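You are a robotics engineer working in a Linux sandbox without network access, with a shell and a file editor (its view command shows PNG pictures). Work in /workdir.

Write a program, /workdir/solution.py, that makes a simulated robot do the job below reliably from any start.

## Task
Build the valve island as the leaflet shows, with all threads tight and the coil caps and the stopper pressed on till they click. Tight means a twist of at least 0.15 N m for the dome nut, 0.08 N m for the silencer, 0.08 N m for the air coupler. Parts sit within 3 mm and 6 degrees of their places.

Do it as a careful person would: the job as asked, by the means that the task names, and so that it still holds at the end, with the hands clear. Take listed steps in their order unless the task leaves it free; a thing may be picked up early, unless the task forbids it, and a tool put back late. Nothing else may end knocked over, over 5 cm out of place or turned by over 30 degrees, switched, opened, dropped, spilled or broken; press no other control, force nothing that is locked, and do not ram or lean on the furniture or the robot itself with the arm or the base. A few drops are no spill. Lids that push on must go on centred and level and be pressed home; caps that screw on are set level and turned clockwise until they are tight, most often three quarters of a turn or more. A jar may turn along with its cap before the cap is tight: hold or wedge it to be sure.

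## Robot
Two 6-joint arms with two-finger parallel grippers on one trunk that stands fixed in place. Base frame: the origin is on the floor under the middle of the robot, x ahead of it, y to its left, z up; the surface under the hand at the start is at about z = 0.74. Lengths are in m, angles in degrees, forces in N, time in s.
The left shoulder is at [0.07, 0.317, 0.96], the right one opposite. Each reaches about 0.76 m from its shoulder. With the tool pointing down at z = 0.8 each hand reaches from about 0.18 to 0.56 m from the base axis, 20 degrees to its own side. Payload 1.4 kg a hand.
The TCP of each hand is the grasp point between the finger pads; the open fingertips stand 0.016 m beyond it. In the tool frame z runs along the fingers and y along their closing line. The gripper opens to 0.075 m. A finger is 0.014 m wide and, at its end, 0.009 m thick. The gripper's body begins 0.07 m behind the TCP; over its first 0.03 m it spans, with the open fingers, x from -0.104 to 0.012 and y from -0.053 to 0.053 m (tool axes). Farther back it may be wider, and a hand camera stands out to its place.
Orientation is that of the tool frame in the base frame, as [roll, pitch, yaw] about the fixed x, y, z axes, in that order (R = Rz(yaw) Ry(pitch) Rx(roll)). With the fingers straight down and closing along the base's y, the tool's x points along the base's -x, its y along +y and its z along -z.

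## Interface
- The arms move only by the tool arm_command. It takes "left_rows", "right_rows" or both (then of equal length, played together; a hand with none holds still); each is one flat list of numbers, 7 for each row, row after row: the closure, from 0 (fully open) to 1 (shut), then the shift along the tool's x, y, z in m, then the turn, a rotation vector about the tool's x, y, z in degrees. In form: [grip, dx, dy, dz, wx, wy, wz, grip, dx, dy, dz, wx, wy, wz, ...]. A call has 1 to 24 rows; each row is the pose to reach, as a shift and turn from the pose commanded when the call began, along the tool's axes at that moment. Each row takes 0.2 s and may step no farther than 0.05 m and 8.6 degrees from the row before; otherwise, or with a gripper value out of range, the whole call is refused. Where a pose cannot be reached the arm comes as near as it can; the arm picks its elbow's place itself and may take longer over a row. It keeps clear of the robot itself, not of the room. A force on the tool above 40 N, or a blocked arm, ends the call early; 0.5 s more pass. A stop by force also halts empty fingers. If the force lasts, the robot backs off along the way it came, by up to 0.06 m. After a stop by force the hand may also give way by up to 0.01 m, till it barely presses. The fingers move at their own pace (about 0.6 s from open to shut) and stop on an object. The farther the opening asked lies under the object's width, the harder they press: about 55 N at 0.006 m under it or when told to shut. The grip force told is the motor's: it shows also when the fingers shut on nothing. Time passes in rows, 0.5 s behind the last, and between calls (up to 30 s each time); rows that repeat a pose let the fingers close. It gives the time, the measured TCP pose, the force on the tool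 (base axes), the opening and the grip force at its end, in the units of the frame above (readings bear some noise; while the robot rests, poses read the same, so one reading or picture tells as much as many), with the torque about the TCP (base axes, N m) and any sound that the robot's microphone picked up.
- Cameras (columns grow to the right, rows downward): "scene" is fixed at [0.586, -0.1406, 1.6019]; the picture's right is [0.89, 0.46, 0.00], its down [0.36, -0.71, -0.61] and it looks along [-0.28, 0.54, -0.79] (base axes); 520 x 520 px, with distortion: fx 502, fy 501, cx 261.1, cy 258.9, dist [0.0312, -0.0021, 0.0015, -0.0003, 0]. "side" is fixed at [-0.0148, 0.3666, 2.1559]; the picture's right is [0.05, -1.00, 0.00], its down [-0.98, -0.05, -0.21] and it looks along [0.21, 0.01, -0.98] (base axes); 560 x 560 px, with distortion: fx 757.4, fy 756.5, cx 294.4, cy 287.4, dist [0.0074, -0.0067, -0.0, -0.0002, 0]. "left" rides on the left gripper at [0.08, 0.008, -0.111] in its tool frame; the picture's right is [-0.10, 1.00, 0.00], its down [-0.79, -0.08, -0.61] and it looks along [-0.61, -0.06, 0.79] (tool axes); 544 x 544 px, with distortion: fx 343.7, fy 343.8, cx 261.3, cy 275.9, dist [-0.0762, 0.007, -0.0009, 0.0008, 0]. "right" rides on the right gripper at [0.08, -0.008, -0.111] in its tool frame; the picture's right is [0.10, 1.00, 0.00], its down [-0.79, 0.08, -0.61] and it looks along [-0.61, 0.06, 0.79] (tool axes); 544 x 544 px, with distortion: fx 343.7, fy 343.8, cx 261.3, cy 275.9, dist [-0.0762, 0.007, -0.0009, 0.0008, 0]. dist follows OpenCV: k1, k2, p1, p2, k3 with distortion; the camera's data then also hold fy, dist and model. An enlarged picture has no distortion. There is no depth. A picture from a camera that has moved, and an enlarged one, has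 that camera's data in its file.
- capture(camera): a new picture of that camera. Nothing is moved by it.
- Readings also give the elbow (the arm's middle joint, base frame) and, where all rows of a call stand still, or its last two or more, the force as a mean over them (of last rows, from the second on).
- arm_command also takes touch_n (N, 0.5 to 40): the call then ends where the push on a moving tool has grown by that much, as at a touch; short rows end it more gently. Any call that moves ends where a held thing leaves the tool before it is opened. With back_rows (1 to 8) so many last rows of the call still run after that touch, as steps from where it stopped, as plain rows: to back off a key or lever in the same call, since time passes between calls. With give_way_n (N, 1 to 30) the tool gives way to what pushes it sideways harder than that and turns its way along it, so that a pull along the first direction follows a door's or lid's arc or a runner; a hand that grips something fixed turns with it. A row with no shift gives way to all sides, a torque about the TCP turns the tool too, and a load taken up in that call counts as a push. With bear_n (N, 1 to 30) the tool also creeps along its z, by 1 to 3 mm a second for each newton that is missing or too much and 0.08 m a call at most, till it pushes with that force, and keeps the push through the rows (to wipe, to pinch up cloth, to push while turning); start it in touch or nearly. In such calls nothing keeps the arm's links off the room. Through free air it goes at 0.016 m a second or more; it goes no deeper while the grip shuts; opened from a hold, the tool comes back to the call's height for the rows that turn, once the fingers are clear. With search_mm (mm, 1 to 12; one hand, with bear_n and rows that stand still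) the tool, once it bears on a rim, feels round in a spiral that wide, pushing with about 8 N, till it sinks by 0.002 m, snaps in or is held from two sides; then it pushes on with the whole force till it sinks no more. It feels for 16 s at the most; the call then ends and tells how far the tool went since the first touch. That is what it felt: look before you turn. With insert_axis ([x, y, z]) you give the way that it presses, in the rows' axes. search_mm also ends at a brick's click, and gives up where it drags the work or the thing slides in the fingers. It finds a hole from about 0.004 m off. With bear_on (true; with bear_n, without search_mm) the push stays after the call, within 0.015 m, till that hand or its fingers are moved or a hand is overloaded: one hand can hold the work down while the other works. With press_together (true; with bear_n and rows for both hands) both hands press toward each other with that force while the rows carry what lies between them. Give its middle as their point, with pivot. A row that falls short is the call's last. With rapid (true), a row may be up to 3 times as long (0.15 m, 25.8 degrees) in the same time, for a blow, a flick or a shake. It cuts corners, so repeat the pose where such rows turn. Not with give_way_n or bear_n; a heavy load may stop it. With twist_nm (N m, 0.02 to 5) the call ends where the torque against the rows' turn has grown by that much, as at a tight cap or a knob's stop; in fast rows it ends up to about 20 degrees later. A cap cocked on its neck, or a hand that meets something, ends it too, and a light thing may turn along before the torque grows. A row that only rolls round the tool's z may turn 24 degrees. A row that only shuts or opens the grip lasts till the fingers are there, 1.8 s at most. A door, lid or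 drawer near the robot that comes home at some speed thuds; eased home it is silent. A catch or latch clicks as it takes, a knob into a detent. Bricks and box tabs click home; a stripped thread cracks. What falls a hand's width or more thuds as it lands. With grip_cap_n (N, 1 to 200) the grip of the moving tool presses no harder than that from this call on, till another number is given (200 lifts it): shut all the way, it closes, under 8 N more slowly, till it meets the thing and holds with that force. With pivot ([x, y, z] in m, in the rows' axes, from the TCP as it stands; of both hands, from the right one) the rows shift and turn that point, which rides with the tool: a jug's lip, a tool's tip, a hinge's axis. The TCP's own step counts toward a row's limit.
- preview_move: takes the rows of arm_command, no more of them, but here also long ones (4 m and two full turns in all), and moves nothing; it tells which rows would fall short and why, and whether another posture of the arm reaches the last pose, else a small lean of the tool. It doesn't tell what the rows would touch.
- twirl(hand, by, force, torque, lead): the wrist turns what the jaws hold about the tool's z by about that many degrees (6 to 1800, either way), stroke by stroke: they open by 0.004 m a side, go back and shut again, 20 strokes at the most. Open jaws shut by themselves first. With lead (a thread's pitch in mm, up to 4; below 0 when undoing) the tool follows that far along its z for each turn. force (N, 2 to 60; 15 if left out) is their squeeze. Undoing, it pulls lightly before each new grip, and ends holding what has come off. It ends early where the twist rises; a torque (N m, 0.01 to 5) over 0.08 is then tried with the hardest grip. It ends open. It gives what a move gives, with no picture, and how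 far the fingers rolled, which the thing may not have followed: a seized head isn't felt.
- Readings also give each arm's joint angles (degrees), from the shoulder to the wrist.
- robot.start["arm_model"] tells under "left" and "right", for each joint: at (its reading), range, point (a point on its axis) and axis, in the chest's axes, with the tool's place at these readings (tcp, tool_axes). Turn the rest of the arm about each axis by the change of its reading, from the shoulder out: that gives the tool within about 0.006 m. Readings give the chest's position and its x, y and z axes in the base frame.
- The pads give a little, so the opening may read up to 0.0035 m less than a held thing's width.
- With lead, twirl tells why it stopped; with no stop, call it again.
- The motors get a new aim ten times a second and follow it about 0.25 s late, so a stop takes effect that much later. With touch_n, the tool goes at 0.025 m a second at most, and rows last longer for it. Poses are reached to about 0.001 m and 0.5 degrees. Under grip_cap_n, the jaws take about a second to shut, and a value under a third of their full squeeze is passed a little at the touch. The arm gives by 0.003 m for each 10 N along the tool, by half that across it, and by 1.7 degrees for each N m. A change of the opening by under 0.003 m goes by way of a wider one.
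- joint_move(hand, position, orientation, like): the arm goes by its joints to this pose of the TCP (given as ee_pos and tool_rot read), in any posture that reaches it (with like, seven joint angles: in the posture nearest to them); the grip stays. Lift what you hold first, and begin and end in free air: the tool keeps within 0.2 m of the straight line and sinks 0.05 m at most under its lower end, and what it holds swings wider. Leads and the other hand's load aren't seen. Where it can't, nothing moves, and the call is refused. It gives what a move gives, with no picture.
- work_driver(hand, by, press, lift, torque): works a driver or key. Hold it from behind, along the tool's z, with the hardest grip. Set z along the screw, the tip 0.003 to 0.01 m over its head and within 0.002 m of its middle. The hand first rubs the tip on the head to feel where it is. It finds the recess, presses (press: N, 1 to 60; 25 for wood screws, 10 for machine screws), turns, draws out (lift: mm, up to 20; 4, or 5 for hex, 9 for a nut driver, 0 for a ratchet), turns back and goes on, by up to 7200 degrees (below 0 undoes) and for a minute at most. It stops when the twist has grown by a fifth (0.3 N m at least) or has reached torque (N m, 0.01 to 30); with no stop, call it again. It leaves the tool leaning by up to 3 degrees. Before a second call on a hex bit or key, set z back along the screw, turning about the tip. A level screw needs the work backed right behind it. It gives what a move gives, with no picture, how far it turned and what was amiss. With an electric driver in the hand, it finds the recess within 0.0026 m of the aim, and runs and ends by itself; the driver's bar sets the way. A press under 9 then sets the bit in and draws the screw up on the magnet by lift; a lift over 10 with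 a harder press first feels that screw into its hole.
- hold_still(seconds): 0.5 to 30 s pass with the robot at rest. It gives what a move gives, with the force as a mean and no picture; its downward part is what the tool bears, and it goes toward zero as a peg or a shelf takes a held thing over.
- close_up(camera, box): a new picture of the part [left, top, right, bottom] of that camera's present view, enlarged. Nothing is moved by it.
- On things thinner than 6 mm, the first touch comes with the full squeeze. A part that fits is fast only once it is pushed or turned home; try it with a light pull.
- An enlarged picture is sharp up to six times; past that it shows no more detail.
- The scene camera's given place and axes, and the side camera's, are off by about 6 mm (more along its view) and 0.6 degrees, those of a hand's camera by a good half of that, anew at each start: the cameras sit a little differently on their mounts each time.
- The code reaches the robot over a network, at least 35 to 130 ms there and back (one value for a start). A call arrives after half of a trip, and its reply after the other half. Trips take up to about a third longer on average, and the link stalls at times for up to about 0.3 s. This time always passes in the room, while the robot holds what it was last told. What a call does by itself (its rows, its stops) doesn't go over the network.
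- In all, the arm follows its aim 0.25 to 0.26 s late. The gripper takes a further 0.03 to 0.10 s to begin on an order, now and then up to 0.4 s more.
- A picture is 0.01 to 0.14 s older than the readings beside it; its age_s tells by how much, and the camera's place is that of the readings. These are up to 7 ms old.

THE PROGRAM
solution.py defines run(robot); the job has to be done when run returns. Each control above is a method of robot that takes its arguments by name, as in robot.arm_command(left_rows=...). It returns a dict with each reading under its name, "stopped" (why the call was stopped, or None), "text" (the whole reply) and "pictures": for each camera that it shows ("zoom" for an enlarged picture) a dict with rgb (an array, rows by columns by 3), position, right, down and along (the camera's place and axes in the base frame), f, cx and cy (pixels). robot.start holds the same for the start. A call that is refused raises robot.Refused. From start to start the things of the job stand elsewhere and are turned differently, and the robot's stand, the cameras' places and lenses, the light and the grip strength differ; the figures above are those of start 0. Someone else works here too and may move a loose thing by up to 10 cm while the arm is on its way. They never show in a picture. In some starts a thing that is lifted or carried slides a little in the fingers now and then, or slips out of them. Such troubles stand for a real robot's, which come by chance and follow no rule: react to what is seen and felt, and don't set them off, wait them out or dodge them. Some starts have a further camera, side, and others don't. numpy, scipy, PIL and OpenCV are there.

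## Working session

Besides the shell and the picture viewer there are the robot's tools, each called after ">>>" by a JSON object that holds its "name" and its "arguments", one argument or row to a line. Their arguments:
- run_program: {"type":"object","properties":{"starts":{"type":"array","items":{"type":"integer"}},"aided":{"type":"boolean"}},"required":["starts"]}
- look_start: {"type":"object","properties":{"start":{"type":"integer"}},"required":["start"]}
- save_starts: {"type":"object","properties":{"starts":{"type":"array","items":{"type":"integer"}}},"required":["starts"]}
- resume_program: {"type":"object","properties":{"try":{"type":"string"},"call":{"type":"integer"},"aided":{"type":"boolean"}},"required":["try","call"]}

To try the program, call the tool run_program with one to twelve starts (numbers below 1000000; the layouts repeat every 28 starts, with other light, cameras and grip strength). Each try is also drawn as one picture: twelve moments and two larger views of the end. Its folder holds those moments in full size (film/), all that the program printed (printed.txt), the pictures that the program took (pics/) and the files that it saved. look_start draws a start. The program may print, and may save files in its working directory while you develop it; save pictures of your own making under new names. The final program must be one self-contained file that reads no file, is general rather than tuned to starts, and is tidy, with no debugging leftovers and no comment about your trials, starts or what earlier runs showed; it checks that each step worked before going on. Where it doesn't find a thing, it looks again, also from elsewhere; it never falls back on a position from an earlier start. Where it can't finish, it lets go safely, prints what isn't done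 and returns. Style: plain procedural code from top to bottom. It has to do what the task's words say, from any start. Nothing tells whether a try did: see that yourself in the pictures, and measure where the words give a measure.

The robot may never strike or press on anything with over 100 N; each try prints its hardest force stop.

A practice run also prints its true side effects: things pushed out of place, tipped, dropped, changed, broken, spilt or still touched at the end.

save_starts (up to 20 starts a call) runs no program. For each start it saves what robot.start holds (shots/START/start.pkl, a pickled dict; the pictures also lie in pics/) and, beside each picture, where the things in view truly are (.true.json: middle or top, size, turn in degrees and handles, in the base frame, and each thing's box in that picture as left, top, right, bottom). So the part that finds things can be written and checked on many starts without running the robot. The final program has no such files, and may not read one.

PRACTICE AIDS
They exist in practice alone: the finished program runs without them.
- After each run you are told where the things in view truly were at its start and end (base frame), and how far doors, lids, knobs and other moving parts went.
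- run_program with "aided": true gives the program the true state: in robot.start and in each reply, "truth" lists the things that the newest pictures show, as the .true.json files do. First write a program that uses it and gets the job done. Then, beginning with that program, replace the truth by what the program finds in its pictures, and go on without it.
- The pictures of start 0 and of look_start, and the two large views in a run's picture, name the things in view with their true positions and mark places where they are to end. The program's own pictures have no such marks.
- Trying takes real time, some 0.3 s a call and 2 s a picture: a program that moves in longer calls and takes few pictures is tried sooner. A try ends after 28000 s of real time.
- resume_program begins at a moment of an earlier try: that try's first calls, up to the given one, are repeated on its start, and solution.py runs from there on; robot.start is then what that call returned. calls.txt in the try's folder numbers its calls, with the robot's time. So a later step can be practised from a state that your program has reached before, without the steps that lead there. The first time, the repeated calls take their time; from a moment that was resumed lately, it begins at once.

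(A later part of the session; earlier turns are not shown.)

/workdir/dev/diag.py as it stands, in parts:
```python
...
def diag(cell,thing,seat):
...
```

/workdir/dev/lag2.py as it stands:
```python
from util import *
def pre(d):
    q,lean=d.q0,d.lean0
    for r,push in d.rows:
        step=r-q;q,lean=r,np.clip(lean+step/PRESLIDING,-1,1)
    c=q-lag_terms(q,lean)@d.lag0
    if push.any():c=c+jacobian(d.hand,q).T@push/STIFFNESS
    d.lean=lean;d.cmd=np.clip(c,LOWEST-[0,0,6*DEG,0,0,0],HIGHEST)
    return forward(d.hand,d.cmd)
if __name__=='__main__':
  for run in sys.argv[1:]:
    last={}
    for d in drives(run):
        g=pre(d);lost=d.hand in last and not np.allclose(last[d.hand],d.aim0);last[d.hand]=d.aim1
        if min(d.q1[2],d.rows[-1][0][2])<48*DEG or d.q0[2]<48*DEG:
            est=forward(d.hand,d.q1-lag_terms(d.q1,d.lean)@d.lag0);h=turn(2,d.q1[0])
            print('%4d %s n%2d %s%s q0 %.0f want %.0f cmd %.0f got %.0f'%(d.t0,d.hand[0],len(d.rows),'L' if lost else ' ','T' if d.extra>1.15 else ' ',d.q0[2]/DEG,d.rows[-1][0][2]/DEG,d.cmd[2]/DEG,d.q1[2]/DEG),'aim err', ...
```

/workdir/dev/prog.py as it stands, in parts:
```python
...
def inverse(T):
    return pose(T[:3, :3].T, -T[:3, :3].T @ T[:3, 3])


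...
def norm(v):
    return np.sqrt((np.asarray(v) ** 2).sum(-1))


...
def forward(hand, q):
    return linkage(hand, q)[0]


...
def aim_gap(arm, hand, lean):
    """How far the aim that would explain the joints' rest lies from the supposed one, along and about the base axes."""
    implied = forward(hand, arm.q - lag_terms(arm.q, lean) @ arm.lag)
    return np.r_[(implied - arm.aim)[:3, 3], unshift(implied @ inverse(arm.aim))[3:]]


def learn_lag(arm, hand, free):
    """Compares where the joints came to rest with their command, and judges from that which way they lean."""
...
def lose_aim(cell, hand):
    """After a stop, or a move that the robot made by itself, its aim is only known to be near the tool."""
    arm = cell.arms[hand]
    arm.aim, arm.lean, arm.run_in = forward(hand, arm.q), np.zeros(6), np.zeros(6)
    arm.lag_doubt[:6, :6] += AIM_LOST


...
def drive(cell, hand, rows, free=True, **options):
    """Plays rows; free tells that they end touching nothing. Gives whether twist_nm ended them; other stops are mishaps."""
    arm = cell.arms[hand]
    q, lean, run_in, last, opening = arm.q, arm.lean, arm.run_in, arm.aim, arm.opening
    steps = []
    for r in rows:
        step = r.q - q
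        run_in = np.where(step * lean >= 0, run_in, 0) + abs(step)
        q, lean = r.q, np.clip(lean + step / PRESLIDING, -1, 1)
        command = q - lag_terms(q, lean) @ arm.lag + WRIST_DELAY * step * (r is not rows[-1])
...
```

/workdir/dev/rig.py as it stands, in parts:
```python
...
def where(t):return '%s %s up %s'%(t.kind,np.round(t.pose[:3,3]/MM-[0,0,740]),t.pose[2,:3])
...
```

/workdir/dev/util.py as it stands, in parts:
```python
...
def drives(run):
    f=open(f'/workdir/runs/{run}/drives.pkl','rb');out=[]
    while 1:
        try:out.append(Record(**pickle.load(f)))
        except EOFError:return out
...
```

```bash
cd /workdir; cat > dev/lag3.py <<'E'
from lag2 import *
DATA=[]
for s in sorted(glob.glob('/workdir/runs/02[6-9]_*')):
    if s.endswith('29_start31'):continue
    D=drives(s.split('/')[-1])
    for d in D:d.delta=inverse(d.aim0)@pre(d)
    DATA.append(D)
def replay(P):
    E=[]
    for D in DATA:
        arms={}
        for d in D:
            hand=d.hand
            if hand not in arms:arms[hand]=Record(aim=d.aim0,lag=LAG_USUAL.copy(),lag_doubt=np.diag(LAG_DOUBT)**2,lean=np.zeros(6),run_in=np.zeros(6),last=d.aim0,T=0,q=d.q0,stop=0)
            a=arms[hand];cell=Record(arms=arms)
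            if not np.allclose(a.last,d.aim0):a.q=d.q0;lose_aim(cell,hand)
            a.last=d.aim1
            q,lean,run=d.q0,a.lean,a.run_in
            for r,push in d.rows:
                step=r-q;run=np.where(step*lean>=0,run,0)+abs(step);q,lean=r,np.clip(lean+step/PRESLIDING,-1,1)
            goal=a.aim@d.delta;way=(goal-a.aim)[:3,3];carry=np.eye(len(a.lag));carry[:3,3:6]=np.cross(way,np.eye(3));a.lag_doubt=carry@a.lag_doubt@carry.T
            a.aim=goal;a.q=d.q1;travel=norm(q-d.q0)
            if np.allclose(d.aim1,forward(hand,d.q1),atol=1e-7):lose_aim(cell,hand);a.stop=1;continue
            T=d.extra>1.15
            if len(d.rows)<=7 and norm(d.F)<2.2 and not d.opt.get('twist_nm') and d.opt.get('free',True) and (forward(hand,q)-forward(hand,d.q0))[2,3]<0 and norm(way)<.04:
                E.append(np.r_[aim_gap(a,hand,lean)[:3]/MM,a.T,T,a.stop])
            if T:
                off=d.q1-q;far=norm((forward(hand,d.q1)-forward(hand,q))[:3,3])
                a.lag_doubt[:3,:3]+=np.eye(3)*min(P['t0']*MM+P['t1']*norm(way)+P['t2']*far,0.01)**2
                a.lag_doubt[3:6,3:6]+=np.eye(3)*(P['tr']*DEG)**2
                if P['flip']:
                    back=np.clip(-off*lean-P['dead']*DEG,0,None)
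                    lean=lean*np.clip(1-back/(P['flip']*DEG),-1,1)
                    if P['reset']:run=np.where(back>0,back,run)
            a.T=T;a.lean,a.run_in=lean,run
            a.lag_doubt+=np.diag(np.r_[np.full(3,0.2*MM),np.zeros(3),np.full(6,0.08*DEG*np.sqrt(travel+0.02)),np.zeros(12)])**2
            learn_lag(a,hand,d.opt.get('free',True) and not d.opt.get('twist_nm') and not push.any() and d.F[2]<3)
    return np.array(E)
def score(P):
    e=replay(P);f=lambda s:'%d: xy %.2f z %.2f big %.2f'%(s.sum(),np.minimum(norm(e[s,:2]),5).mean(),np.minimum(abs(e[s,2]),6).mean(),(norm(e[s,:3])>5).mean())
    return ' | '.join([f(e[:,0]<99),f(e[:,3]>0),f(e[:,4]>0),f((e[:,3]==0)&(e[:,4]==0))])
P0=dict(t0=1,t1=.03,t2=0,tr=0,flip=0,dead=0,reset=0)
def job(c):return '%-50s'%c+score({**P0,**c})
if __name__=='__main__':
    from multiprocessing import Pool
    for r in Pool(2).imap(job,eval(sys.argv[1])):print(r)
E
time OMP_NUM_THREADS=1 python dev/lag3.py "[{},dict(t2=1),dict(flip=.13),dict(flip=.13,dead=.2),dict(flip=.3,dead=.2),dict(flip=.13,dead=.2,t2=1),dict(flip=.13,dead=.4,t2=1),dict(flip=.3,dead=.2,t2=1,reset=1),dict(tr=.3),dict(t0=4)]"
```

```text
{}                                                905: xy 1.38 z 1.42 big 0.08 | 346: xy 1.46 z 1.50 big 0.07 | 266: xy 1.93 z 1.99 big 0.19 | 476: xy 1.12 z 1.10 big 0.02
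{'t2': 1}                                         905: xy 1.39 z 1.38 big 0.08 | 346: xy 1.48 z 1.39 big 0.07 | 266: xy 1.98 z 1.96 big 0.20 | 476: xy 1.10 z 1.08 big 0.02
{'flip': 0.13}                                    905: xy 1.72 z 1.76 big 0.14 | 346: xy 2.18 z 2.26 big 0.22 | 266: xy 2.48 z 2.66 big 0.32 | 476: xy 1.17 z 1.16 big 0.03
{'flip': 0.13, 'dead': 0.2}                       905: xy 1.50 z 1.55 big 0.10 | 346: xy 1.73 z 1.81 big 0.12 | 266: xy 2.05 z 2.22 big 0.22 | 476: xy 1.13 z 1.10 big 0.02
{'flip': 0.3, 'dead': 0.2}                        905: xy 1.45 z 1.50 big 0.09 | 346: xy 1.62 z 1.68 big 0.09 | 266: xy 2.00 z 2.11 big 0.20 | 476: xy 1.12 z 1.12 big 0.03
{'flip': 0.13, 'dead': 0.2, 't2': 1}              905: xy 1.54 z 1.53 big 0.10 | 346: xy 1.81 z 1.76 big 0.14 | 266: xy 2.17 z 2.24 big 0.24 | 476: xy 1.12 z 1.09 big 0.02
{'flip': 0.13, 'dead': 0.4, 't2': 1}              905: xy 1.46 z 1.44 big 0.09 | 346: xy 1.65 z 1.56 big 0.11 | 266: xy 2.07 z 2.06 big 0.22 | 476: xy 1.12 z 1.10 big 0.03
{'flip': 0.3, 'dead': 0.2, 't2': 1, 'reset': 1}   905: xy 1.44 z 1.42 big 0.09 | 346: xy 1.62 z 1.50 big 0.09 | 266: xy 2.05 z 2.06 big 0.21 | 476: xy 1.10 z 1.09 big 0.03
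{'tr': 0.3}                                       905: xy 1.40 z 1.41 big 0.07 | 346: xy 1.49 z 1.48 big 0.07 | 266: xy 1.95 z 1.93 big 0.18 | 476: xy 1.12 z 1.11 big 0.02
{'t0': 4}                                         905: xy 1.39 z 1.38 big 0.08 | 346: xy 1.48 z 1.40 big 0.07 | 266: xy 1.98 z 1.96 big 0.20 | 476: xy 1.10 z 1.09 big 0.02
real	0m18.142s
user	0m34.115s
sys	0m0.136s
```

```bash
cd /workdir; ls; ls dev; wc -l src/*.py; cat solution.py; cat dev/build.py dev/ed.py dev/full.py dev/rig.py; free -m
```

```text
dev
pics
runs
shots
solution.py
src
src_bak1
src_bak2
src_bak3
src_bak4
start0
__pycache__
base0.py
build.py
cal1.py
cal16.pkl
cal2.py
cal3.py
cal4.py
cl.py
col0.pkl
col1.pkl
col2.pkl
colour0.py
data.py
det.py
det2.py
diag.py
dims.py
dims2.py
e.py
e1.py
e2.py
e3.py
e4.py
e5.py
e6.py
ed.py
eng0.py
exp1.py
exp10.py
exp11.py
exp12.py
exp13.py
exp2.py
exp3.py
exp4.py
exp5.py
exp6.py
exp7.py
exp8.py
exp9.py
full.py
gmm.py
inv
inv.py
kin0.py
lag1.py
lag2.py
lag3.py
lg.sh
lint.py
mkset.py
plan1.py
plan2.py
prog.py
rig.py
self1.py
set
sh.py
sheet.py
show2.py
sm.py
t.py
train.py
train2.py
trim1.py
truecam.py
tx.py
util.py
v.png
   169 src/a_geometry.py
   156 src/b_shapes.py
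    42 src/c_colours.py
   354 src/d_vision.py
   154 src/e_calibration.py
   153 src/f_motion.py
   264 src/g_finding.py
   213 src/h_looking.py
   346 src/i_routes.py
   316 src/j_grasps.py
   230 src/k_handling.py
   229 src/l_mounting.py
   153 src/n_job.py
  2779 total
import sys;sys.path.insert(0,'/workdir/dev')
from full import run
import glob
def source(): return ''.join(open(f).read() for f in sorted(glob.glob('/workdir/src/*.py')))
def build(path='/workdir/dev/prog.py'): open(path,'w').write(source())
if __name__=='__main__': build()
import glob,re
def sub(old,new,count=1):
    hits=[f for f in sorted(glob.glob('/workdir/src/*.py')) if old in open(f).read()]
    assert len(hits)==1,(len(hits),old[:80])
    s=open(hits[0]).read();assert count==0 or s.count(old)==count,(s.count(old),old[:80]);open(hits[0],'w').write(s.replace(old,new))
def put(code,after=None):
    """replace a top-level function (or add it after another one)"""
    code=code.strip('\n')+'\n';name=re.match(r'def (\w+)',code).group(1)
    for f in sorted(glob.glob('/workdir/src/*.py')):
        s=open(f).read();m=re.search(r'^def %s\(.*?(?=\n\n\n\S|\Z)'%(after or name),s,re.S|re.M)
        if m:
            old=m.group(0);tail='\n' if old.endswith('\n') else ''
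            new=(old.rstrip('\n')+'\n\n\n' if after else '')+code.rstrip('\n')+tail
            open(f,'w').write(s[:m.start()]+new+s[m.end():]);return
    raise Exception('no '+name)
def drop(name):
    for f in sorted(glob.glob('/workdir/src/*.py')):
        s=open(f).read();m=re.search(r'\n\n^def %s\(.*?(?:\n(?=\n\n\S)|\Z)'%name,s,re.S|re.M)
        if m:open(f,'w').write(s[:m.start()]+s[m.end():]);return
    raise Exception('no '+name)
from rig import *
run=guarded(prog.run)
# development wrapper: logs calls, keeps pictures with their cameras, saves checkpoints
import os;os.environ['OMP_NUM_THREADS']=os.environ['OPENBLAS_NUM_THREADS']='1'
import sys,time,pickle,json,traceback,copy
sys.path.insert(0,'/workdir/dev')
import numpy as np,cv2,types
cv2.setNumThreads(1)
import build
prog=types.ModuleType('prog');sys.modules['prog']=prog;SRC=build.source();open('prog_used.py','w').write(SRC);exec(compile(SRC,os.path.abspath('prog_used.py'),'exec'),prog.__dict__)
from prog import *
np.set_printoptions(precision=2,suppress=True,linewidth=200)
LOG=open('log.txt','w');T0=time.time()
G=types.SimpleNamespace(calls=0,clock=0,truth=None,n=0,last=None)
def log(*a):
    print('[%d %.0f/%.0f/%.0f]'%(G.calls,G.clock,time.time()-T0,time.process_time()),*a,file=LOG);LOG.flush()
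class Proxy:
    def __init__(s,r):s.r=r;s.start=r.start;s.Refused=r.Refused;G.truth=r.start.get('truth');s.f=open('texts.txt','w')
    def __getattr__(s,n):
        f=getattr(s.r,n)
        def call(**k):
            try:r=f(**k)
            finally:G.calls+=1
            G.clock=r.get('clock',G.clock);G.truth=r.get('truth') or G.truth;G.last=r
            print(G.calls,n,{a:(len(b)//7 if 'rows' in a and isinstance(b,list) else b) for a,b in k.items()},'\n',r['text'] if n not in('capture','close_up') else '',file=s.f);s.f.flush()
            if r.get('stopped'):log('  STOP',n,r['stopped'])
            if 'heard:' in r['text']:log('  HEARD',r['text'].partition('heard:')[2].partition('\n')[0])
            return r
        return call
def keep(name,obj):pickle.dump(obj,open(name+'.pkl','wb'))
def snap(cell):
    c=copy.copy(cell);c.robot=None;return c
def pack(v):
    u=copy.copy(v);u.rgb=cv2.imencode('.jpg',v.rgb,[1,97,cv2.IMWRITE_JPEG_SAMPLING_FACTOR,cv2.IMWRITE_JPEG_SAMPLING_FACTOR_444])[1];u.hidden=cv2.imencode('.png',v.hidden)[1];return u
def light(cell):
    c=snap(cell);c.work=None;c.lenses={k:Record(**{**vars(l),'rgb':np.zeros((len(l.rgb),1,3),np.uint8),'hidden':np.zeros((len(l.rgb),1),np.uint8)}) for k,l in c.lenses.items()};return c
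def hook(name):
    def deco(w):
        f=getattr(prog,name);g=lambda *a,**k:w(f,*a,**k);setattr(prog,name,g);globals()[name]=g;return g
    return deco
DRIVES=open('drives.pkl','wb');os.makedirs('m',exist_ok=True)
NAME={id(m):k for k,m in MODELS.items()}
@hook('fit_edges')
def _(f,*a,**k):
    r=f(*a,**k)
    if r is not None and (getattr(G,'fit',None) is None or r.quality>G.fit.quality):G.fit=r
    return r
@hook('learn_fit')
def _(f,*a,**k):
    G.strain=f(*a,**k);return G.strain
@hook('measure')
def _(f,cell,view,shape,place,*a,**k):
    G.n+=1;G.fit=None;G.strain=-1;name='work' if shape is cell.work else NAME.get(id(shape),'fingers');before=inverse(camera_pose(cell,view.hand))@place(cell.x)
    keep('m/%03d'%G.n,dict(cell=light(cell),view=pack(view),name=name,others=a[0] if a else k.get('others',()),call=G.calls))
    r=f(cell,view,shape,place,*a,**k);after=inverse(camera_pose(cell,view.hand))@place(cell.x);d=unshift(inverse(before)@after)
    im=view.rgb[:,:,::-1].copy();im[view.hidden>0]=im[view.hidden>0]*.8+[40,0,0]
    if G.fit is not None:
        for p in project(view,apply(G.fit.pose,G.fit.edges.points)):cv2.circle(im,tuple(int(round(x*16)) for x in p),12,(0,0,255) if r is None else (255,0,255),-1,cv2.LINE_AA,4)
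    cv2.imwrite('m/%03d_%s.jpg'%(G.n,name),im)
    log('  measure',G.n,name,'OK' if r else 'FAIL','q %.2f sup %d strain %.1f'%((G.fit.quality,G.fit.support,G.strain) if G.fit else (0,0,0)),'moved',d[:3]/MM,d[3:]/DEG)
    return r
@hook('drive')
def _(f,cell,hand,rows,*a,**k):
    arm=cell.arms[hand];b=dict(hand=hand,q0=arm.q,aim0=arm.aim,lag0=arm.lag.copy(),lean0=arm.lean,t0=cell.clock,rows=[(r.q,r.push) for r in rows],opt=k,load=len(arm.load))
    r=f(cell,hand,rows,*a,**k);pickle.dump(dict(b,q1=arm.q,aim1=arm.aim,lag1=arm.lag.copy(),t1=cell.clock,extra=cell.extra,F=arm.force),DRIVES);DRIVES.flush();e=(forward(hand,arm.q)-forward(hand,rows[-1].q))[:3,3]
    log('  drive',hand,len(rows),k or '','err',e/MM,'dq',(arm.q-rows[-1].q)/DEG,'F',arm.force,'Mz %.2f'%arm.moment[2],'w %.1f'%(arm.width/MM),'z %.1f'%((tool_pose(cell,hand)[2,3]-TABLE)/MM),'T' if cell.extra>SETTLING_TIME else '');return r
def guarded(f):
    def run(robot):
        try:f(Proxy(robot))
        except Exception:log(traceback.format_exc());print(traceback.format_exc()[-600:])
        log('end')
    return run
def checkpoint(name,cell,**k):
    keep('ck_'+name,dict(cell=snap(cell),calls=G.calls,**k));log('CHECKPOINT',name,G.calls)
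def restore(robot,path):
    d=pickle.load(open('/workdir/runs/'+path+'.pkl','rb'));d['cell'].robot=robot;d['cell'].clock=robot.start['clock']-time.process_time();G.calls=d['calls'];return Record(**d)
def brief(cell,plan):
    e=seat_error(cell,plan.seat);arm=cell.arms[plan.hand]
    return 'off %s %s F %s M %s w %.1f'%(e[:3]/MM,e[3:]/DEG,arm.force,arm.moment,arm.width/MM)
def pl(p):return 'plan %s %s cost %.1f w %.0f tilt %.0f %s'%(p.thing.kind,p.hand,p.cost,p.grasp.site.width/MM,np.arccos(-(p.start@p.grasp.tool)[2,2])/DEG,'relay askew %.0f'%(norm(unshift(inverse(p.grasp.tool)@p.grasp.squared)[3:])/DEG) if p.seat is None else '') if p else 'no plan'

START=int(os.getcwd().split('start')[-1]) if 'start' in os.getcwd() else 0
def where(t):return '%s %s up %s'%(t.kind,np.round(t.pose[:3,3]/MM-[0,0,740]),t.pose[2,:3])
@hook('plan_move')
def _(f,cell,*a,**k):
    p=f(cell,*a,**k);log(pl(p),where(p.thing) if p else '');return p
@hook('work_on')
def _(f,cell,seat):
    log('WORK',seat.kind,seat.pose[:2,3]/MM);G.seat=seat
    try:return f(cell,seat)
    except Exception as e:
        log('MISHAP',repr(e),'in',[x.name for x in traceback.extract_tb(e.__traceback__) if x.name not in('_','<lambda>')][1:]);keep('mishap%d'%G.calls,light(cell));raise
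@hook('enter')
def _(f,cell,plan,*a):
    G.plan=plan;G.looks=0;r=f(cell,plan,*a);log('ENTERED',plan.thing.kind,'tries',G.looks//2,brief(cell,plan));return r
@hook('look_at_seat')
def _(f,cell,*a,**k):
    r=f(cell,*a,**k);G.looks+=1;log('  seat',brief(cell,G.plan));return r
@hook('check_seat')
def _(f,cell,hand,thing,*a):
    seat=pose(thing.seat[:3,:3],a[0].pose[:3,3])
    try:return f(cell,hand,thing,*a)
    finally:e=seat_error(cell,seat);log('CHECK',thing.kind,e[:3]/MM,e[3:]/DEG,'manifold',cell.x[MANIFOLD]/[MM,MM,DEG])
@hook('shut_on')
def _(f,cell,hand,thing,place,*a):
    o=cell.arms[hand].width;d=(inverse(tool_pose(cell,hand))@thing.pose)
    try:return f(cell,hand,thing,place,*a)
    finally:log('  shut',thing.kind,'from %.1f to %.1f (%.1f)'%(o/MM,cell.arms[hand].width/MM,place.width/MM),'site in tool',apply(d,place.point)/MM)
@hook('take_stock')
def _(f,cell,view,*a):
    old=list(cell.things);G.stock=getattr(G,'stock',0)+1;keep('stock%02d'%G.stock,dict(cell=light(cell),view=pack(view)));r=f(cell,view,*a)
    gone=[t for t in old if all(t is not u for u in cell.things)];new=[t for t in cell.things if all(t is not u for u in old)]
    log('STOCK',G.stock,view.hand,'gone',[where(t) for t in gone],'new',[where(t) for t in new] if len(new)<9 else len(new),'missing',{k:n-sum(t.kind==k for t in cell.things) for k,n in WANTED.items() if n!=sum(t.kind==k for t in cell.things)});return r
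@hook('plan_stroke')
def _(f,cell,*a):
    r=f(cell,*a);log(' stroke',r.hand,'angle %.0f tilt %.0f w %.0f'%(r.angle/DEG,np.arccos(-r.grip[2,2])/DEG,r.site.width/MM),'manifold',cell.x[MANIFOLD]/[MM,MM,DEG]);return r
@hook('turn_held')
def _(f,cell,hand,thing,*a,**k):
    T=tool_pose(cell,hand);r=f(cell,hand,thing,*a,**k);d=unshift(tool_pose(cell,hand)@inverse(T))[5];d=d if d<.5 else d-2*np.pi;thing.total=getattr(thing,'total',0)-d
    e=seat_error(cell,thing.seat);log(' turned %.0f total %.0f'%(-d/DEG,thing.total/DEG),'twist %.2f'%a[-1],r,'off',e[:3]/MM,e[3:5]/DEG,'F',cell.arms[hand].force,'M',cell.arms[hand].moment,'w %.1f'%(cell.arms[hand].width/MM));return r
@hook('start_thread')
def _(f,cell,hand,thing):
    G.pull=tool_pose(cell,hand)[2,3];return f(cell,hand,thing)
@hook('let_go')
def _(f,cell,hand,thing):
    if getattr(G,'pull',None):log(' PULL rose %.1f'%((tool_pose(cell,hand)[2,3]-G.pull)/MM),'F',cell.arms[hand].force);G.pull=None
    return f(cell,hand,thing)
@hook('plan_release')
def _(f,cell,hand,*a):
    r=f(cell,hand,*a)
    if cell.holder:log('release cost %.1f'%r.cost,*(() if r.cost==np.inf else (np.round(r.pose[:2,3]/MM),'lean %.0f up %.1f'%(np.arccos(min(r.pose[2,2],1))/DEG,r.rest[2,2]))))
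    return r
@hook('recover')
def _(f,cell):
    log('RECOVER')
    try:return f(cell)
    except Exception as e:log('MISHAP',repr(e),'in',[x.name for x in traceback.extract_tb(e.__traceback__) if x.name not in('_','<lambda>')][1:]);raise
@hook('finish_seat')
def _(f,cell,seat):
    keep('ck%02d'%[s is seat for s in itertools.chain(*STEPS)].index(True),dict(cell=light(cell),calls=G.calls));r=f(cell,seat);log('DONE',seat.kind);return r
@hook('take_inventory')
def _(f,cell):
    f(cell);log('OPENED')
def resume(robot,run,n):
    d=pickle.load(open('/workdir/runs/%s/ck%02d.pkl'%(run,n),'rb'));cell=d['cell'];cell.robot=robot;cell.clock=robot.start['clock']-time.process_time();G.calls=d['calls'];remodel(cell);return cell
               total        used        free      shared  buff/cache   available
Mem:            3987         366        3549          13         311        3620
Swap:              0           0           0
```

```bash
cd /workdir; cat src/l_mounting.py src/n_job.py
```

```text
# ---------------------------------------------------------------- fitting parts on the manifold

PRESSED = ("cap", "stopper")


def over_seat(cell, seat, height):
    """The tool's pose that holds the part at a height over a pose on the manifold."""
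    return moved(manifold_pose(cell) @ seat, UP * height) @ inverse(held_pose(cell))


def seat_error(cell, seat, x=None):
    """How the followed part lies off a pose on the manifold, along and about the manifold's axes."""
    return unshift(pose(p=-seat[:3, 3]) @ inverse(manifold_pose(cell, x)) @ part_pose(cell, x) @ inverse(pose(seat[:3, :3])))


def look_at_seat(cell, thing, whole=False):
    """Measures the manifold and the held part in one picture, after a wider one if asked."""
    if whole:
        thing.pose = part_pose(cell)
        find_work(cell, shoot(cell, cell.holder))
    view = view_part(cell, cell.holder, thing, max(0.045 - MODELS[thing.kind].radius, 0.012))
    if not measure_manifold(cell, view) and not whole:
        find_work(cell, shoot(cell, cell.holder))
    find_in_hand(cell, view, thing)


def enter(cell, plan, seat):
    """Lowers the held part onto its pins or stud, or into its hole; where it lands beside them, it hops and tries again."""
    hand, thing, goal, entry = plan.hand, plan.thing, plan.seat, seat.entry
    arrive(cell, hand, over_seat(cell, goal, entry), 22 * MM, without=[thing])
    loosen_grip(cell, 0.3 * MM)
    look_at_seat(cell, thing, True)
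    for attempt in range(10):
        if pose_costs(cell, hand, over_seat(cell, goal, seat.rest)[None], cell.arms[hand].width, obstacles(cell, [thing])) == np.inf:
            raise RuntimeError(f"the {thing.kind} has slid too far in the fingers")
        if attempt or norm(seat_error(cell, goal)[:2]) > 6 * MM or norm(seat_error(cell, goal)[3:]) > 4 * DEG:
            arrive(cell, hand, over_seat(cell, goal, entry), 8 * MM, without=[thing])
        else:
            close_in(cell, hand, over_seat(cell, goal, entry), 9 * MM)
        look_at_seat(cell, thing)
        close_in(cell, hand, over_seat(cell, goal, entry), -6 * MM - seat.rest / 3, False)
        loosen_manifold(cell, 0.7 * MM)
        loosen_grip(cell, 0.3 * MM)
        look_at_seat(cell, thing)
        height = seat_error(cell, goal)[2]
        if thing.kind in THREADED and not seat.rest < height < entry and (height < entry or cell.arms[hand].force[2] > 2):
            learn(cell, lambda x: seat_error(cell, goal, x)[2:3] - np.clip(height, seat.rest, entry), np.eye(1) / (0.4 * MM) ** 2)
        error = seat_error(cell, goal)
        sunk = error[2] < max(entry - 3 * MM, (entry + seat.rest) / 2) + 1.5 * MM * (thing.kind == "nut")
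        if sunk and norm(error[:2]) < (1.7 * MM if thing.kind == "nut" else 2.5 * MM):
            learn(cell, lambda x: seat_error(cell, goal, x)[:2], np.eye(2) / (0.4 * MM) ** 2)
            thing.seat, thing.fast = moved(goal, UP * seat.rest), False
            return
        glide(cell, hand, [moved(tool_pose(cell, hand), UP * (entry + 10 * MM - error[2]))], last=0.01)
        loosen_manifold(cell, 0.7 * MM)
    raise RuntimeError(f"the {thing.kind} does not go onto its seat")


def clicked(cell):
    """Whether a catch was heard to take, and not to give again."""
    return max(cell.sounds.rfind("snap"), cell.sounds.rfind("click")) > cell.sounds.rfind("pop")


def press_home(cell, hand, goal, forces):
    """Presses down at a pose ever harder till a click is heard, and eases off."""
    for force in forces:
        if not clicked(cell):
            bear_down(cell, hand, goal, force)
    bear_down(cell, hand, tool_pose(cell, hand), 0)


def push_top(cell, thing):
    """Presses on a part that stands on its seat with the shut fingertips; gives the hand that did it."""
    top = MODELS[thing.kind].corners[:, 2].max() / MM
    stroke = plan_stroke(cell, thing, [site((0, 0, top), 0, 0, top)], STROKE_STEP, None)
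    hover_seated(cell, stroke.hand, thing, stroke.grip, stroke.site)
    work_fingers(cell, stroke.hand, 0, 30)
    reach_grip(cell, stroke.hand, moved(thing.pose @ stroke.grip, 4 * MM * UP), stroke.site)
    press_home(cell, stroke.hand, thing.pose @ stroke.grip, (7, 12, 18, 25))
    glide(cell, stroke.hand, [backed_off(thing.pose @ stroke.grip, 25 * MM)], last=0.015)
    work_fingers(cell, stroke.hand, 30 * MM)
    return stroke.hand


def check_seat(cell, hand, thing, seat):
    """Looks, from elsewhere too, whether a part that was let go sits on its seat; one that does not is loose again."""
    loosen_manifold(cell, 1.5 * MM)
    goal, thing.seat = pose(thing.seat[:3, :3], seat.pose[:3, 3]), None
    doubt = np.array([0.7 * MM, 0.7 * MM, 1.5 * MM, 2 * DEG, 2 * DEG, (8 if thing.kind in THREADED else 2) * DEG])
    for attempt in range(3):
        thing.pose = manifold_pose(cell) @ goal
        view = shoot(cell, hand) if hand and not attempt else look_at(cell, middle_of(thing), (0.16, 0.22))
        if view is None:
            continue
        find_work(cell, view)
        for scale in (1, 3):
            set_part(cell, manifold_pose(cell) @ goal, scale * doubt)
            if measure_part(cell, view_part(cell, view.hand, thing, 0.012), thing):
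                centred = learn(cell, lambda x: seat_error(cell, goal, x)[:2], np.eye(2) / (0.6 * MM) ** 2, limit=16) < 16
                error = seat_error(cell, goal)
                if centred and error[2] < 2.2 * MM and norm(error[3:5]) < 5 * DEG:
                    thing.seat = goal
                    return remodel(cell)
                cell.handled = None
                break
    thing.fast = False
    raise RuntimeError(f"the {thing.kind} does not sit right")


# ---------------------------------------------------------------- screwing
#
# A part is run down its thread in long strokes, till the twist rises. Then it is gripped anew,
# by its flats where they can be had, and turned on slowly till the twist is well over the one asked.

STROKE_STEP = 10 * DEG
PITCH = 1 * MM
TIGHT = {"nut": 0.15, "silencer": 0.08, "coupler": 0.08}
TURNING_SITES = {"nut": [site((0, 0, 5.5), 90, 10, 3.5, 55)],
                 "silencer": [site((0, 0, 28), 90, 14, 21, 55), site((0, 0, 11), 90, 17, 9, 55)],
                 "coupler": [site((0, 0, 34), 90, 21.8, 26, 55)]}
FLATS = (10 * MM, 17 * MM)


def stroke_costs(cell, hand, thing, start, width):
    """The cost of each pose of a clockwise turn about a part from a tool pose, with shut and with open fingers."""
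    poses = np.array([spun(start, -k * STROKE_STEP, thing.pose[:3, 3]) for k in range(36)])
    columns = obstacles(cell, [thing])
    return [pose_costs(cell, hand, poses, width + margin, columns) for margin in (4 * MM, 10 * MM)]


def longest_stroke(shut, wide, most):
    """The merit and the angle of the best stroke from the first of some poses."""
    ahead = np.arange(1, int(most / STROKE_STEP + 1.5))
    merits = ahead * STROKE_STEP * max(1, 2 / most) - np.cumsum(np.where(shut[ahead] < 2.5, 0.1 * shut[ahead] ** 2, np.inf)) - 0.4 * wide[ahead]
    return merits.max(), ahead[merits.argmax()] * STROKE_STEP * np.isfinite(merits.max())


def plan_stroke(cell, thing, places, most, last_hand):
    """The best stroke at the first of some sites that allows one: the hand, its pose in the manifold's frame and the angle."""
    for place in places:
        best = Record(merit=-np.inf)
        for hand, tilt in itertools.product(working_hands(cell), np.array([0, 15, 28, -12]) * DEG):
            start = thing.pose @ grasp_at(place, 1, tilt)
            shut, wide = stroke_costs(cell, hand, thing, start, place.width)
            for k in range(0, 36, 6 if place.width in FLATS else 1):
                merit, angle = longest_stroke(np.roll(shut, -k), np.roll(wide, -k), most)
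                merit -= 0.6 * wide[k] + 2 * abs(tilt) + 0.5 * (hand != last_hand)
                if merit > best.merit:
                    grip = inverse(thing.pose) @ spun(start, -k * STROKE_STEP, thing.pose[:3, 3])
                    best = Record(merit=merit, hand=hand, site=place, grip=grip, angle=angle)
        if best.merit > -np.inf:
            return best
    raise RuntimeError(f"no hand has room to turn the {thing.kind}")


def hover_seated(cell, hand, thing, grip, place):
    """Brings the open fingers over a part that is on the manifold; grip is the tool's pose in the part's frame."""
    for attempt in range(3):
        goal = thing.pose @ grip
        arrive(cell, hand, goal, depth_of(thing, goal) + 8 * MM, best_opening(cell, thing, goal, place.width))
        view = shoot(cell, hand, middle_of(thing), 0.055)
        if not measure_manifold(cell, view):
            find_work(cell, shoot(cell, hand))
        set_part(cell, thing.pose, np.array([0.3 * MM, 0.3 * MM, 0.5 * MM, 0.5 * DEG, 0.5 * DEG, 8 * DEG]))
        if place.width in FLATS and measure_part(cell, view, thing):
            thing.seat = spun(thing.seat, seat_error(cell, thing.seat)[5])
        refresh(cell)
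        gap = unshift(inverse(goal) @ thing.pose @ grip)
        if norm(gap[:3]) < 7 * MM and norm(gap[3:]) < 12 * DEG:
            break


def grip_seated(cell, hand, thing, grip, place):
    hover_seated(cell, hand, thing, grip, place)
    reach_grip(cell, hand, thing.pose @ grip, place)
    shut_on(cell, hand, thing, place)
    set_part(cell, thing.pose, np.full(6, 0.5 * MM))
    reframe_part(cell, hand)


def turn_held(cell, hand, thing, angle, pace, twist):
    """Turns the held part clockwise about its own axis, bearing lightly on it; tells whether the twist rose that much."""
    n, start = int(angle / pace) + 1, tool_pose(cell, hand)
    poses = np.array([spun(start, -angle * k / n, part_pose(cell)[:3, 3]) for k in range(n + 1)])
    lean = np.clip(np.diff(joints_for(cell, hand, poses), axis=0) / PRESLIDING, -1, 1)
    postures = list(joints_for(cell, hand, poses[1:], lean))
    risen = drive(cell, hand, [row(q, push=np.r_[-2 * UP, 0, 0, 0]) for q in postures + postures[-1:]], False, twist_nm=float(twist))
    turned = (0.5 - unshift(tool_pose(cell, hand) @ inverse(start))[5]) % (2 * np.pi) - 0.5
    thing.seat = moved(spun(thing.seat, seat_error(cell, thing.seat)[5]), -UP * PITCH * turned / (2 * np.pi))
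    return risen


def start_thread(cell, hand, thing):
    """Gives the part its first turn, and feels by a light pull whether its thread has caught."""
    angle = longest_stroke(*stroke_costs(cell, hand, thing, tool_pose(cell, hand), cell.arms[hand].width), 150 * DEG)[1]
    height = tool_pose(cell, hand)[2, 3]
    turn_held(cell, hand, thing, max(angle, 30 * DEG), 7 * DEG, 0.2)
    if cell.arms[hand].force[2] > -2.5:
        bear_down(cell, hand, moved(tool_pose(cell, hand), 3 * MM * UP), -3)
    if tool_pose(cell, hand)[2, 3] > height + 5 * MM:
        thing.seat = None
        raise RuntimeError(f"the thread of the {thing.kind} has not caught")
    let_go(cell, hand, thing)


def screw_in(cell, hand, thing, seat):
    """Turns a part in its thread, stroke by stroke, till it is tight; gives the hand that did it."""
    snug, tight, pulls, sites = False, False, 0, TURNING_SITES[thing.kind]
    for attempt in range(50):
        loosen_manifold(cell, 2 * MM)
        refresh(cell)
        left = (thing.seat - seat.pose)[2, 3] / PITCH * 2 * np.pi
        stroke = plan_stroke(cell, thing, sites[::-1] if snug else sites, (40 if snug else 240) * DEG, hand)
        hand = stroke.hand
        grip_seated(cell, hand, thing, stroke.grip, stroke.site)
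        if snug:
            tight = turn_held(cell, hand, thing, stroke.angle, 2.5 * DEG, TIGHT[thing.kind] * max(1.45 - 0.12 * pulls, 1.1))
            tight &= left < 300 * DEG or pulls > 1
            snug, pulls = False, pulls + 1
        else:
            snug = turn_held(cell, hand, thing, stroke.angle, 7 * DEG, 0.15 if left - stroke.angle > 300 * DEG else 0.065)
            snug |= left - stroke.angle < -300 * DEG
        thing.seat[2, 3] = max(thing.seat[2, 3], seat.pose[2, 3] - PITCH)
        let_go(cell, hand, thing)
        if tight:
            return hand
    raise RuntimeError(f"the {thing.kind} does not come tight")


# ---------------------------------------------------------------- the leaflet

def step(kind, places, height, entry, rest=0):
    """Parts of one kind: their poses on the manifold, and how far above them they meet their pins or holes, and their threads."""
    return [Record(kind=kind, pose=pose(p=np.array([x, y, height]) * MM), entry=entry * MM, rest=rest * MM) for x, y in places]


STEPS = [step("gasket", [(x, -12) for x in STATIONS], PLATE, 12),
         step("valve", [(x, -12) for x in STATIONS], PLATE + 3, 9),
         step("bar", [(0, -12)], 57, 15),
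         step("nut", STUDS, 65, 7.1, 5.9),
         step("coil", [(x, 25) for x in STATIONS], 39, 36),
         step("cap", [(x, 25) for x in STATIONS], 65, 10),
         step("silencer", VENTS, PLATE - 6, 6, 3),
         step("coupler", [AIR_IN], PLATE - 6, 6.2, 3),
         step("stopper", [FITTING], 26.5, 11)]


def occupant(cell, seat):
    """The part that is on a seat, if any."""
    return next((t for t in cell.things if t.kind == seat.kind and t.seat is not None and norm((t.seat - seat.pose)[:2, 3]) < 5 * MM), None)


def is_done(cell, seat):
    return occupant(cell, seat) is not None and occupant(cell, seat).fast


def loose_parts(cell, kind):
    return [t for t in cell.things if t.kind == kind and t.seat is None]


def adopt(cell, seat):
    """A part that is taken for loose but stands square on a seat becomes that seat's, yet to be checked."""
    driven = seat.kind in THREADED + PRESSED
    for thing in loose_parts(cell, seat.kind):
        own = inverse(manifold_pose(cell)) @ thing.pose
        offset, yaw = (own - seat.pose)[:3, 3], np.arctan2(own[1, 0], own[0, 0])
        if norm(offset[:2]) < 3 * MM and own[2, 2] > 0.99 and offset[2] < (seat.entry + MM if driven else 2 * MM):
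            if driven or np.cos(yaw * MODELS[seat.kind].symmetry) > 0.98:
                thing.seat = pose(turn(2, yaw if driven else np.round(yaw / np.pi) * np.pi), seat.pose[:3, 3] + UP * np.clip(offset[2], 0, seat.rest))
                return thing
    return None


def free_hands(cell):
    """Lets go of a part on its seat, draws the hands up, and sets a loose part down."""
    if cell.holder is not None and cell.arms[cell.holder].width < 3 * MM:
        cell.arms[cell.holder].load, cell.holder = np.zeros((0, 3)), None
    if cell.holder is not None and cell.handled.seat is not None:
        let_go(cell, cell.holder, cell.handled)
    for hand, arm in cell.arms.items():
        if arm.opening == 0 and hand != cell.holder:
            work_fingers(cell, hand, min(arm.width + 10 * MM, FULL_OPENING))
        if tool_pose(cell, hand)[2, 3] < TABLE + 0.1:
            glide(cell, hand, [backed_off(tool_pose(cell, hand), HOVER)], last=0.015)
    if cell.P[MANIFOLD, MANIFOLD][0, 0] > (10 * MM) ** 2:
        regain_manifold(cell)
    if cell.holder is not None:
        put_aside(cell, cell.handled)


def recover(cell):
    """After a mishap: frees the hands, forgets where the parts near it were, and looks anew."""
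    free_hands(cell)
    if cell.handled is not None:
        place = middle_of(cell.handled)
        cell.things = [t for t in cell.things if t.seat is not None or t.kind not in WANTED or norm(middle_of(t) - place) > 0.08]
    loosen_manifold(cell, 2 * MM)
    survey(cell)


def fetch(cell, seat):
    """Takes a loose part a step toward a seat; gives it once it has entered there, still held."""
    if not loose_parts(cell, seat.kind):
        search(cell, survey(cell), lambda: loose_parts(cell, seat.kind), 20)
    if not loose_parts(cell, seat.kind):
        raise RuntimeError(f"no {seat.kind} is to be found")
    plan = plan_move(cell, loose_parts(cell, seat.kind), seat)
    if plan is None:
        raise RuntimeError(f"no grasp is open on a {seat.kind}")
    if not take(cell, plan):
        return None
    if plan.seat is None:
        return put_aside(cell, plan.thing, seat)
    enter(cell, plan, seat)
    return plan.thing


def work_on(cell, seat):
    """Does the next thing that a seat needs: finds a part, moves it nearer, or fits and fastens it."""
    cell.sounds = ""
    thing = occupant(cell, seat) or adopt(cell, seat) or fetch(cell, seat)
    if thing is None:
        return
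    cell.handled, hand = thing, cell.holder
    if thing.kind in THREADED:
        if hand is not None:
            start_thread(cell, hand, thing)
        hand = screw_in(cell, hand, thing, seat)
    elif hand is not None:
        press_home(cell, hand, over_seat(cell, thing.seat, 0), (8, 12) if thing.kind in PRESSED else (3,))
        let_go(cell, hand, thing)
    elif thing.kind in PRESSED:
        hand = push_top(cell, thing)
        thing.presses += 1
    thing.fast = thing.kind not in PRESSED or clicked(cell) or thing.presses > 1
    check_seat(cell, hand, thing, seat)


def finish_seat(cell, seat):
    """Works on a seat till it is done, or too many tries have failed."""
    upset = False
    for attempt in range(16):
        try:
            if upset:
                recover(cell)
            upset = False
            work_on(cell, seat)
        except (RuntimeError, cell.robot.Refused) as mishap:
            print(f"{seat.kind}: {mishap}")
            upset = True
        if is_done(cell, seat):
            return
    raise RuntimeError(f"the {seat.kind} could not be fitted")


def withdraw(cell):
    """Frees the hands and folds the arms away, as far as that goes."""
    for attempt in range(3):
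        try:
            free_hands(cell)
            for hand in SIDE:
                park(cell, hand)
            return
        except (RuntimeError, cell.robot.Refused) as mishap:
            print(f"withdrawing: {mishap}")
            cell.P[MANIFOLD, MANIFOLD] = np.diag([5 * MM, 5 * MM, 2 * DEG]) ** 2


def run(robot):
    cell = new_cell(robot)
    try:
        get_bearings(cell)
        take_inventory(cell)
        for seat in itertools.chain(*STEPS):
            finish_seat(cell, seat)
    except (RuntimeError, robot.Refused) as mishap:
        print(f"Giving up: {mishap}")
    withdraw(cell)
    missing = [seat.kind for seat in itertools.chain(*STEPS) if not is_done(cell, seat)]
    print("Not done: " + ", ".join(missing) if missing else "The valve island is built.")
```

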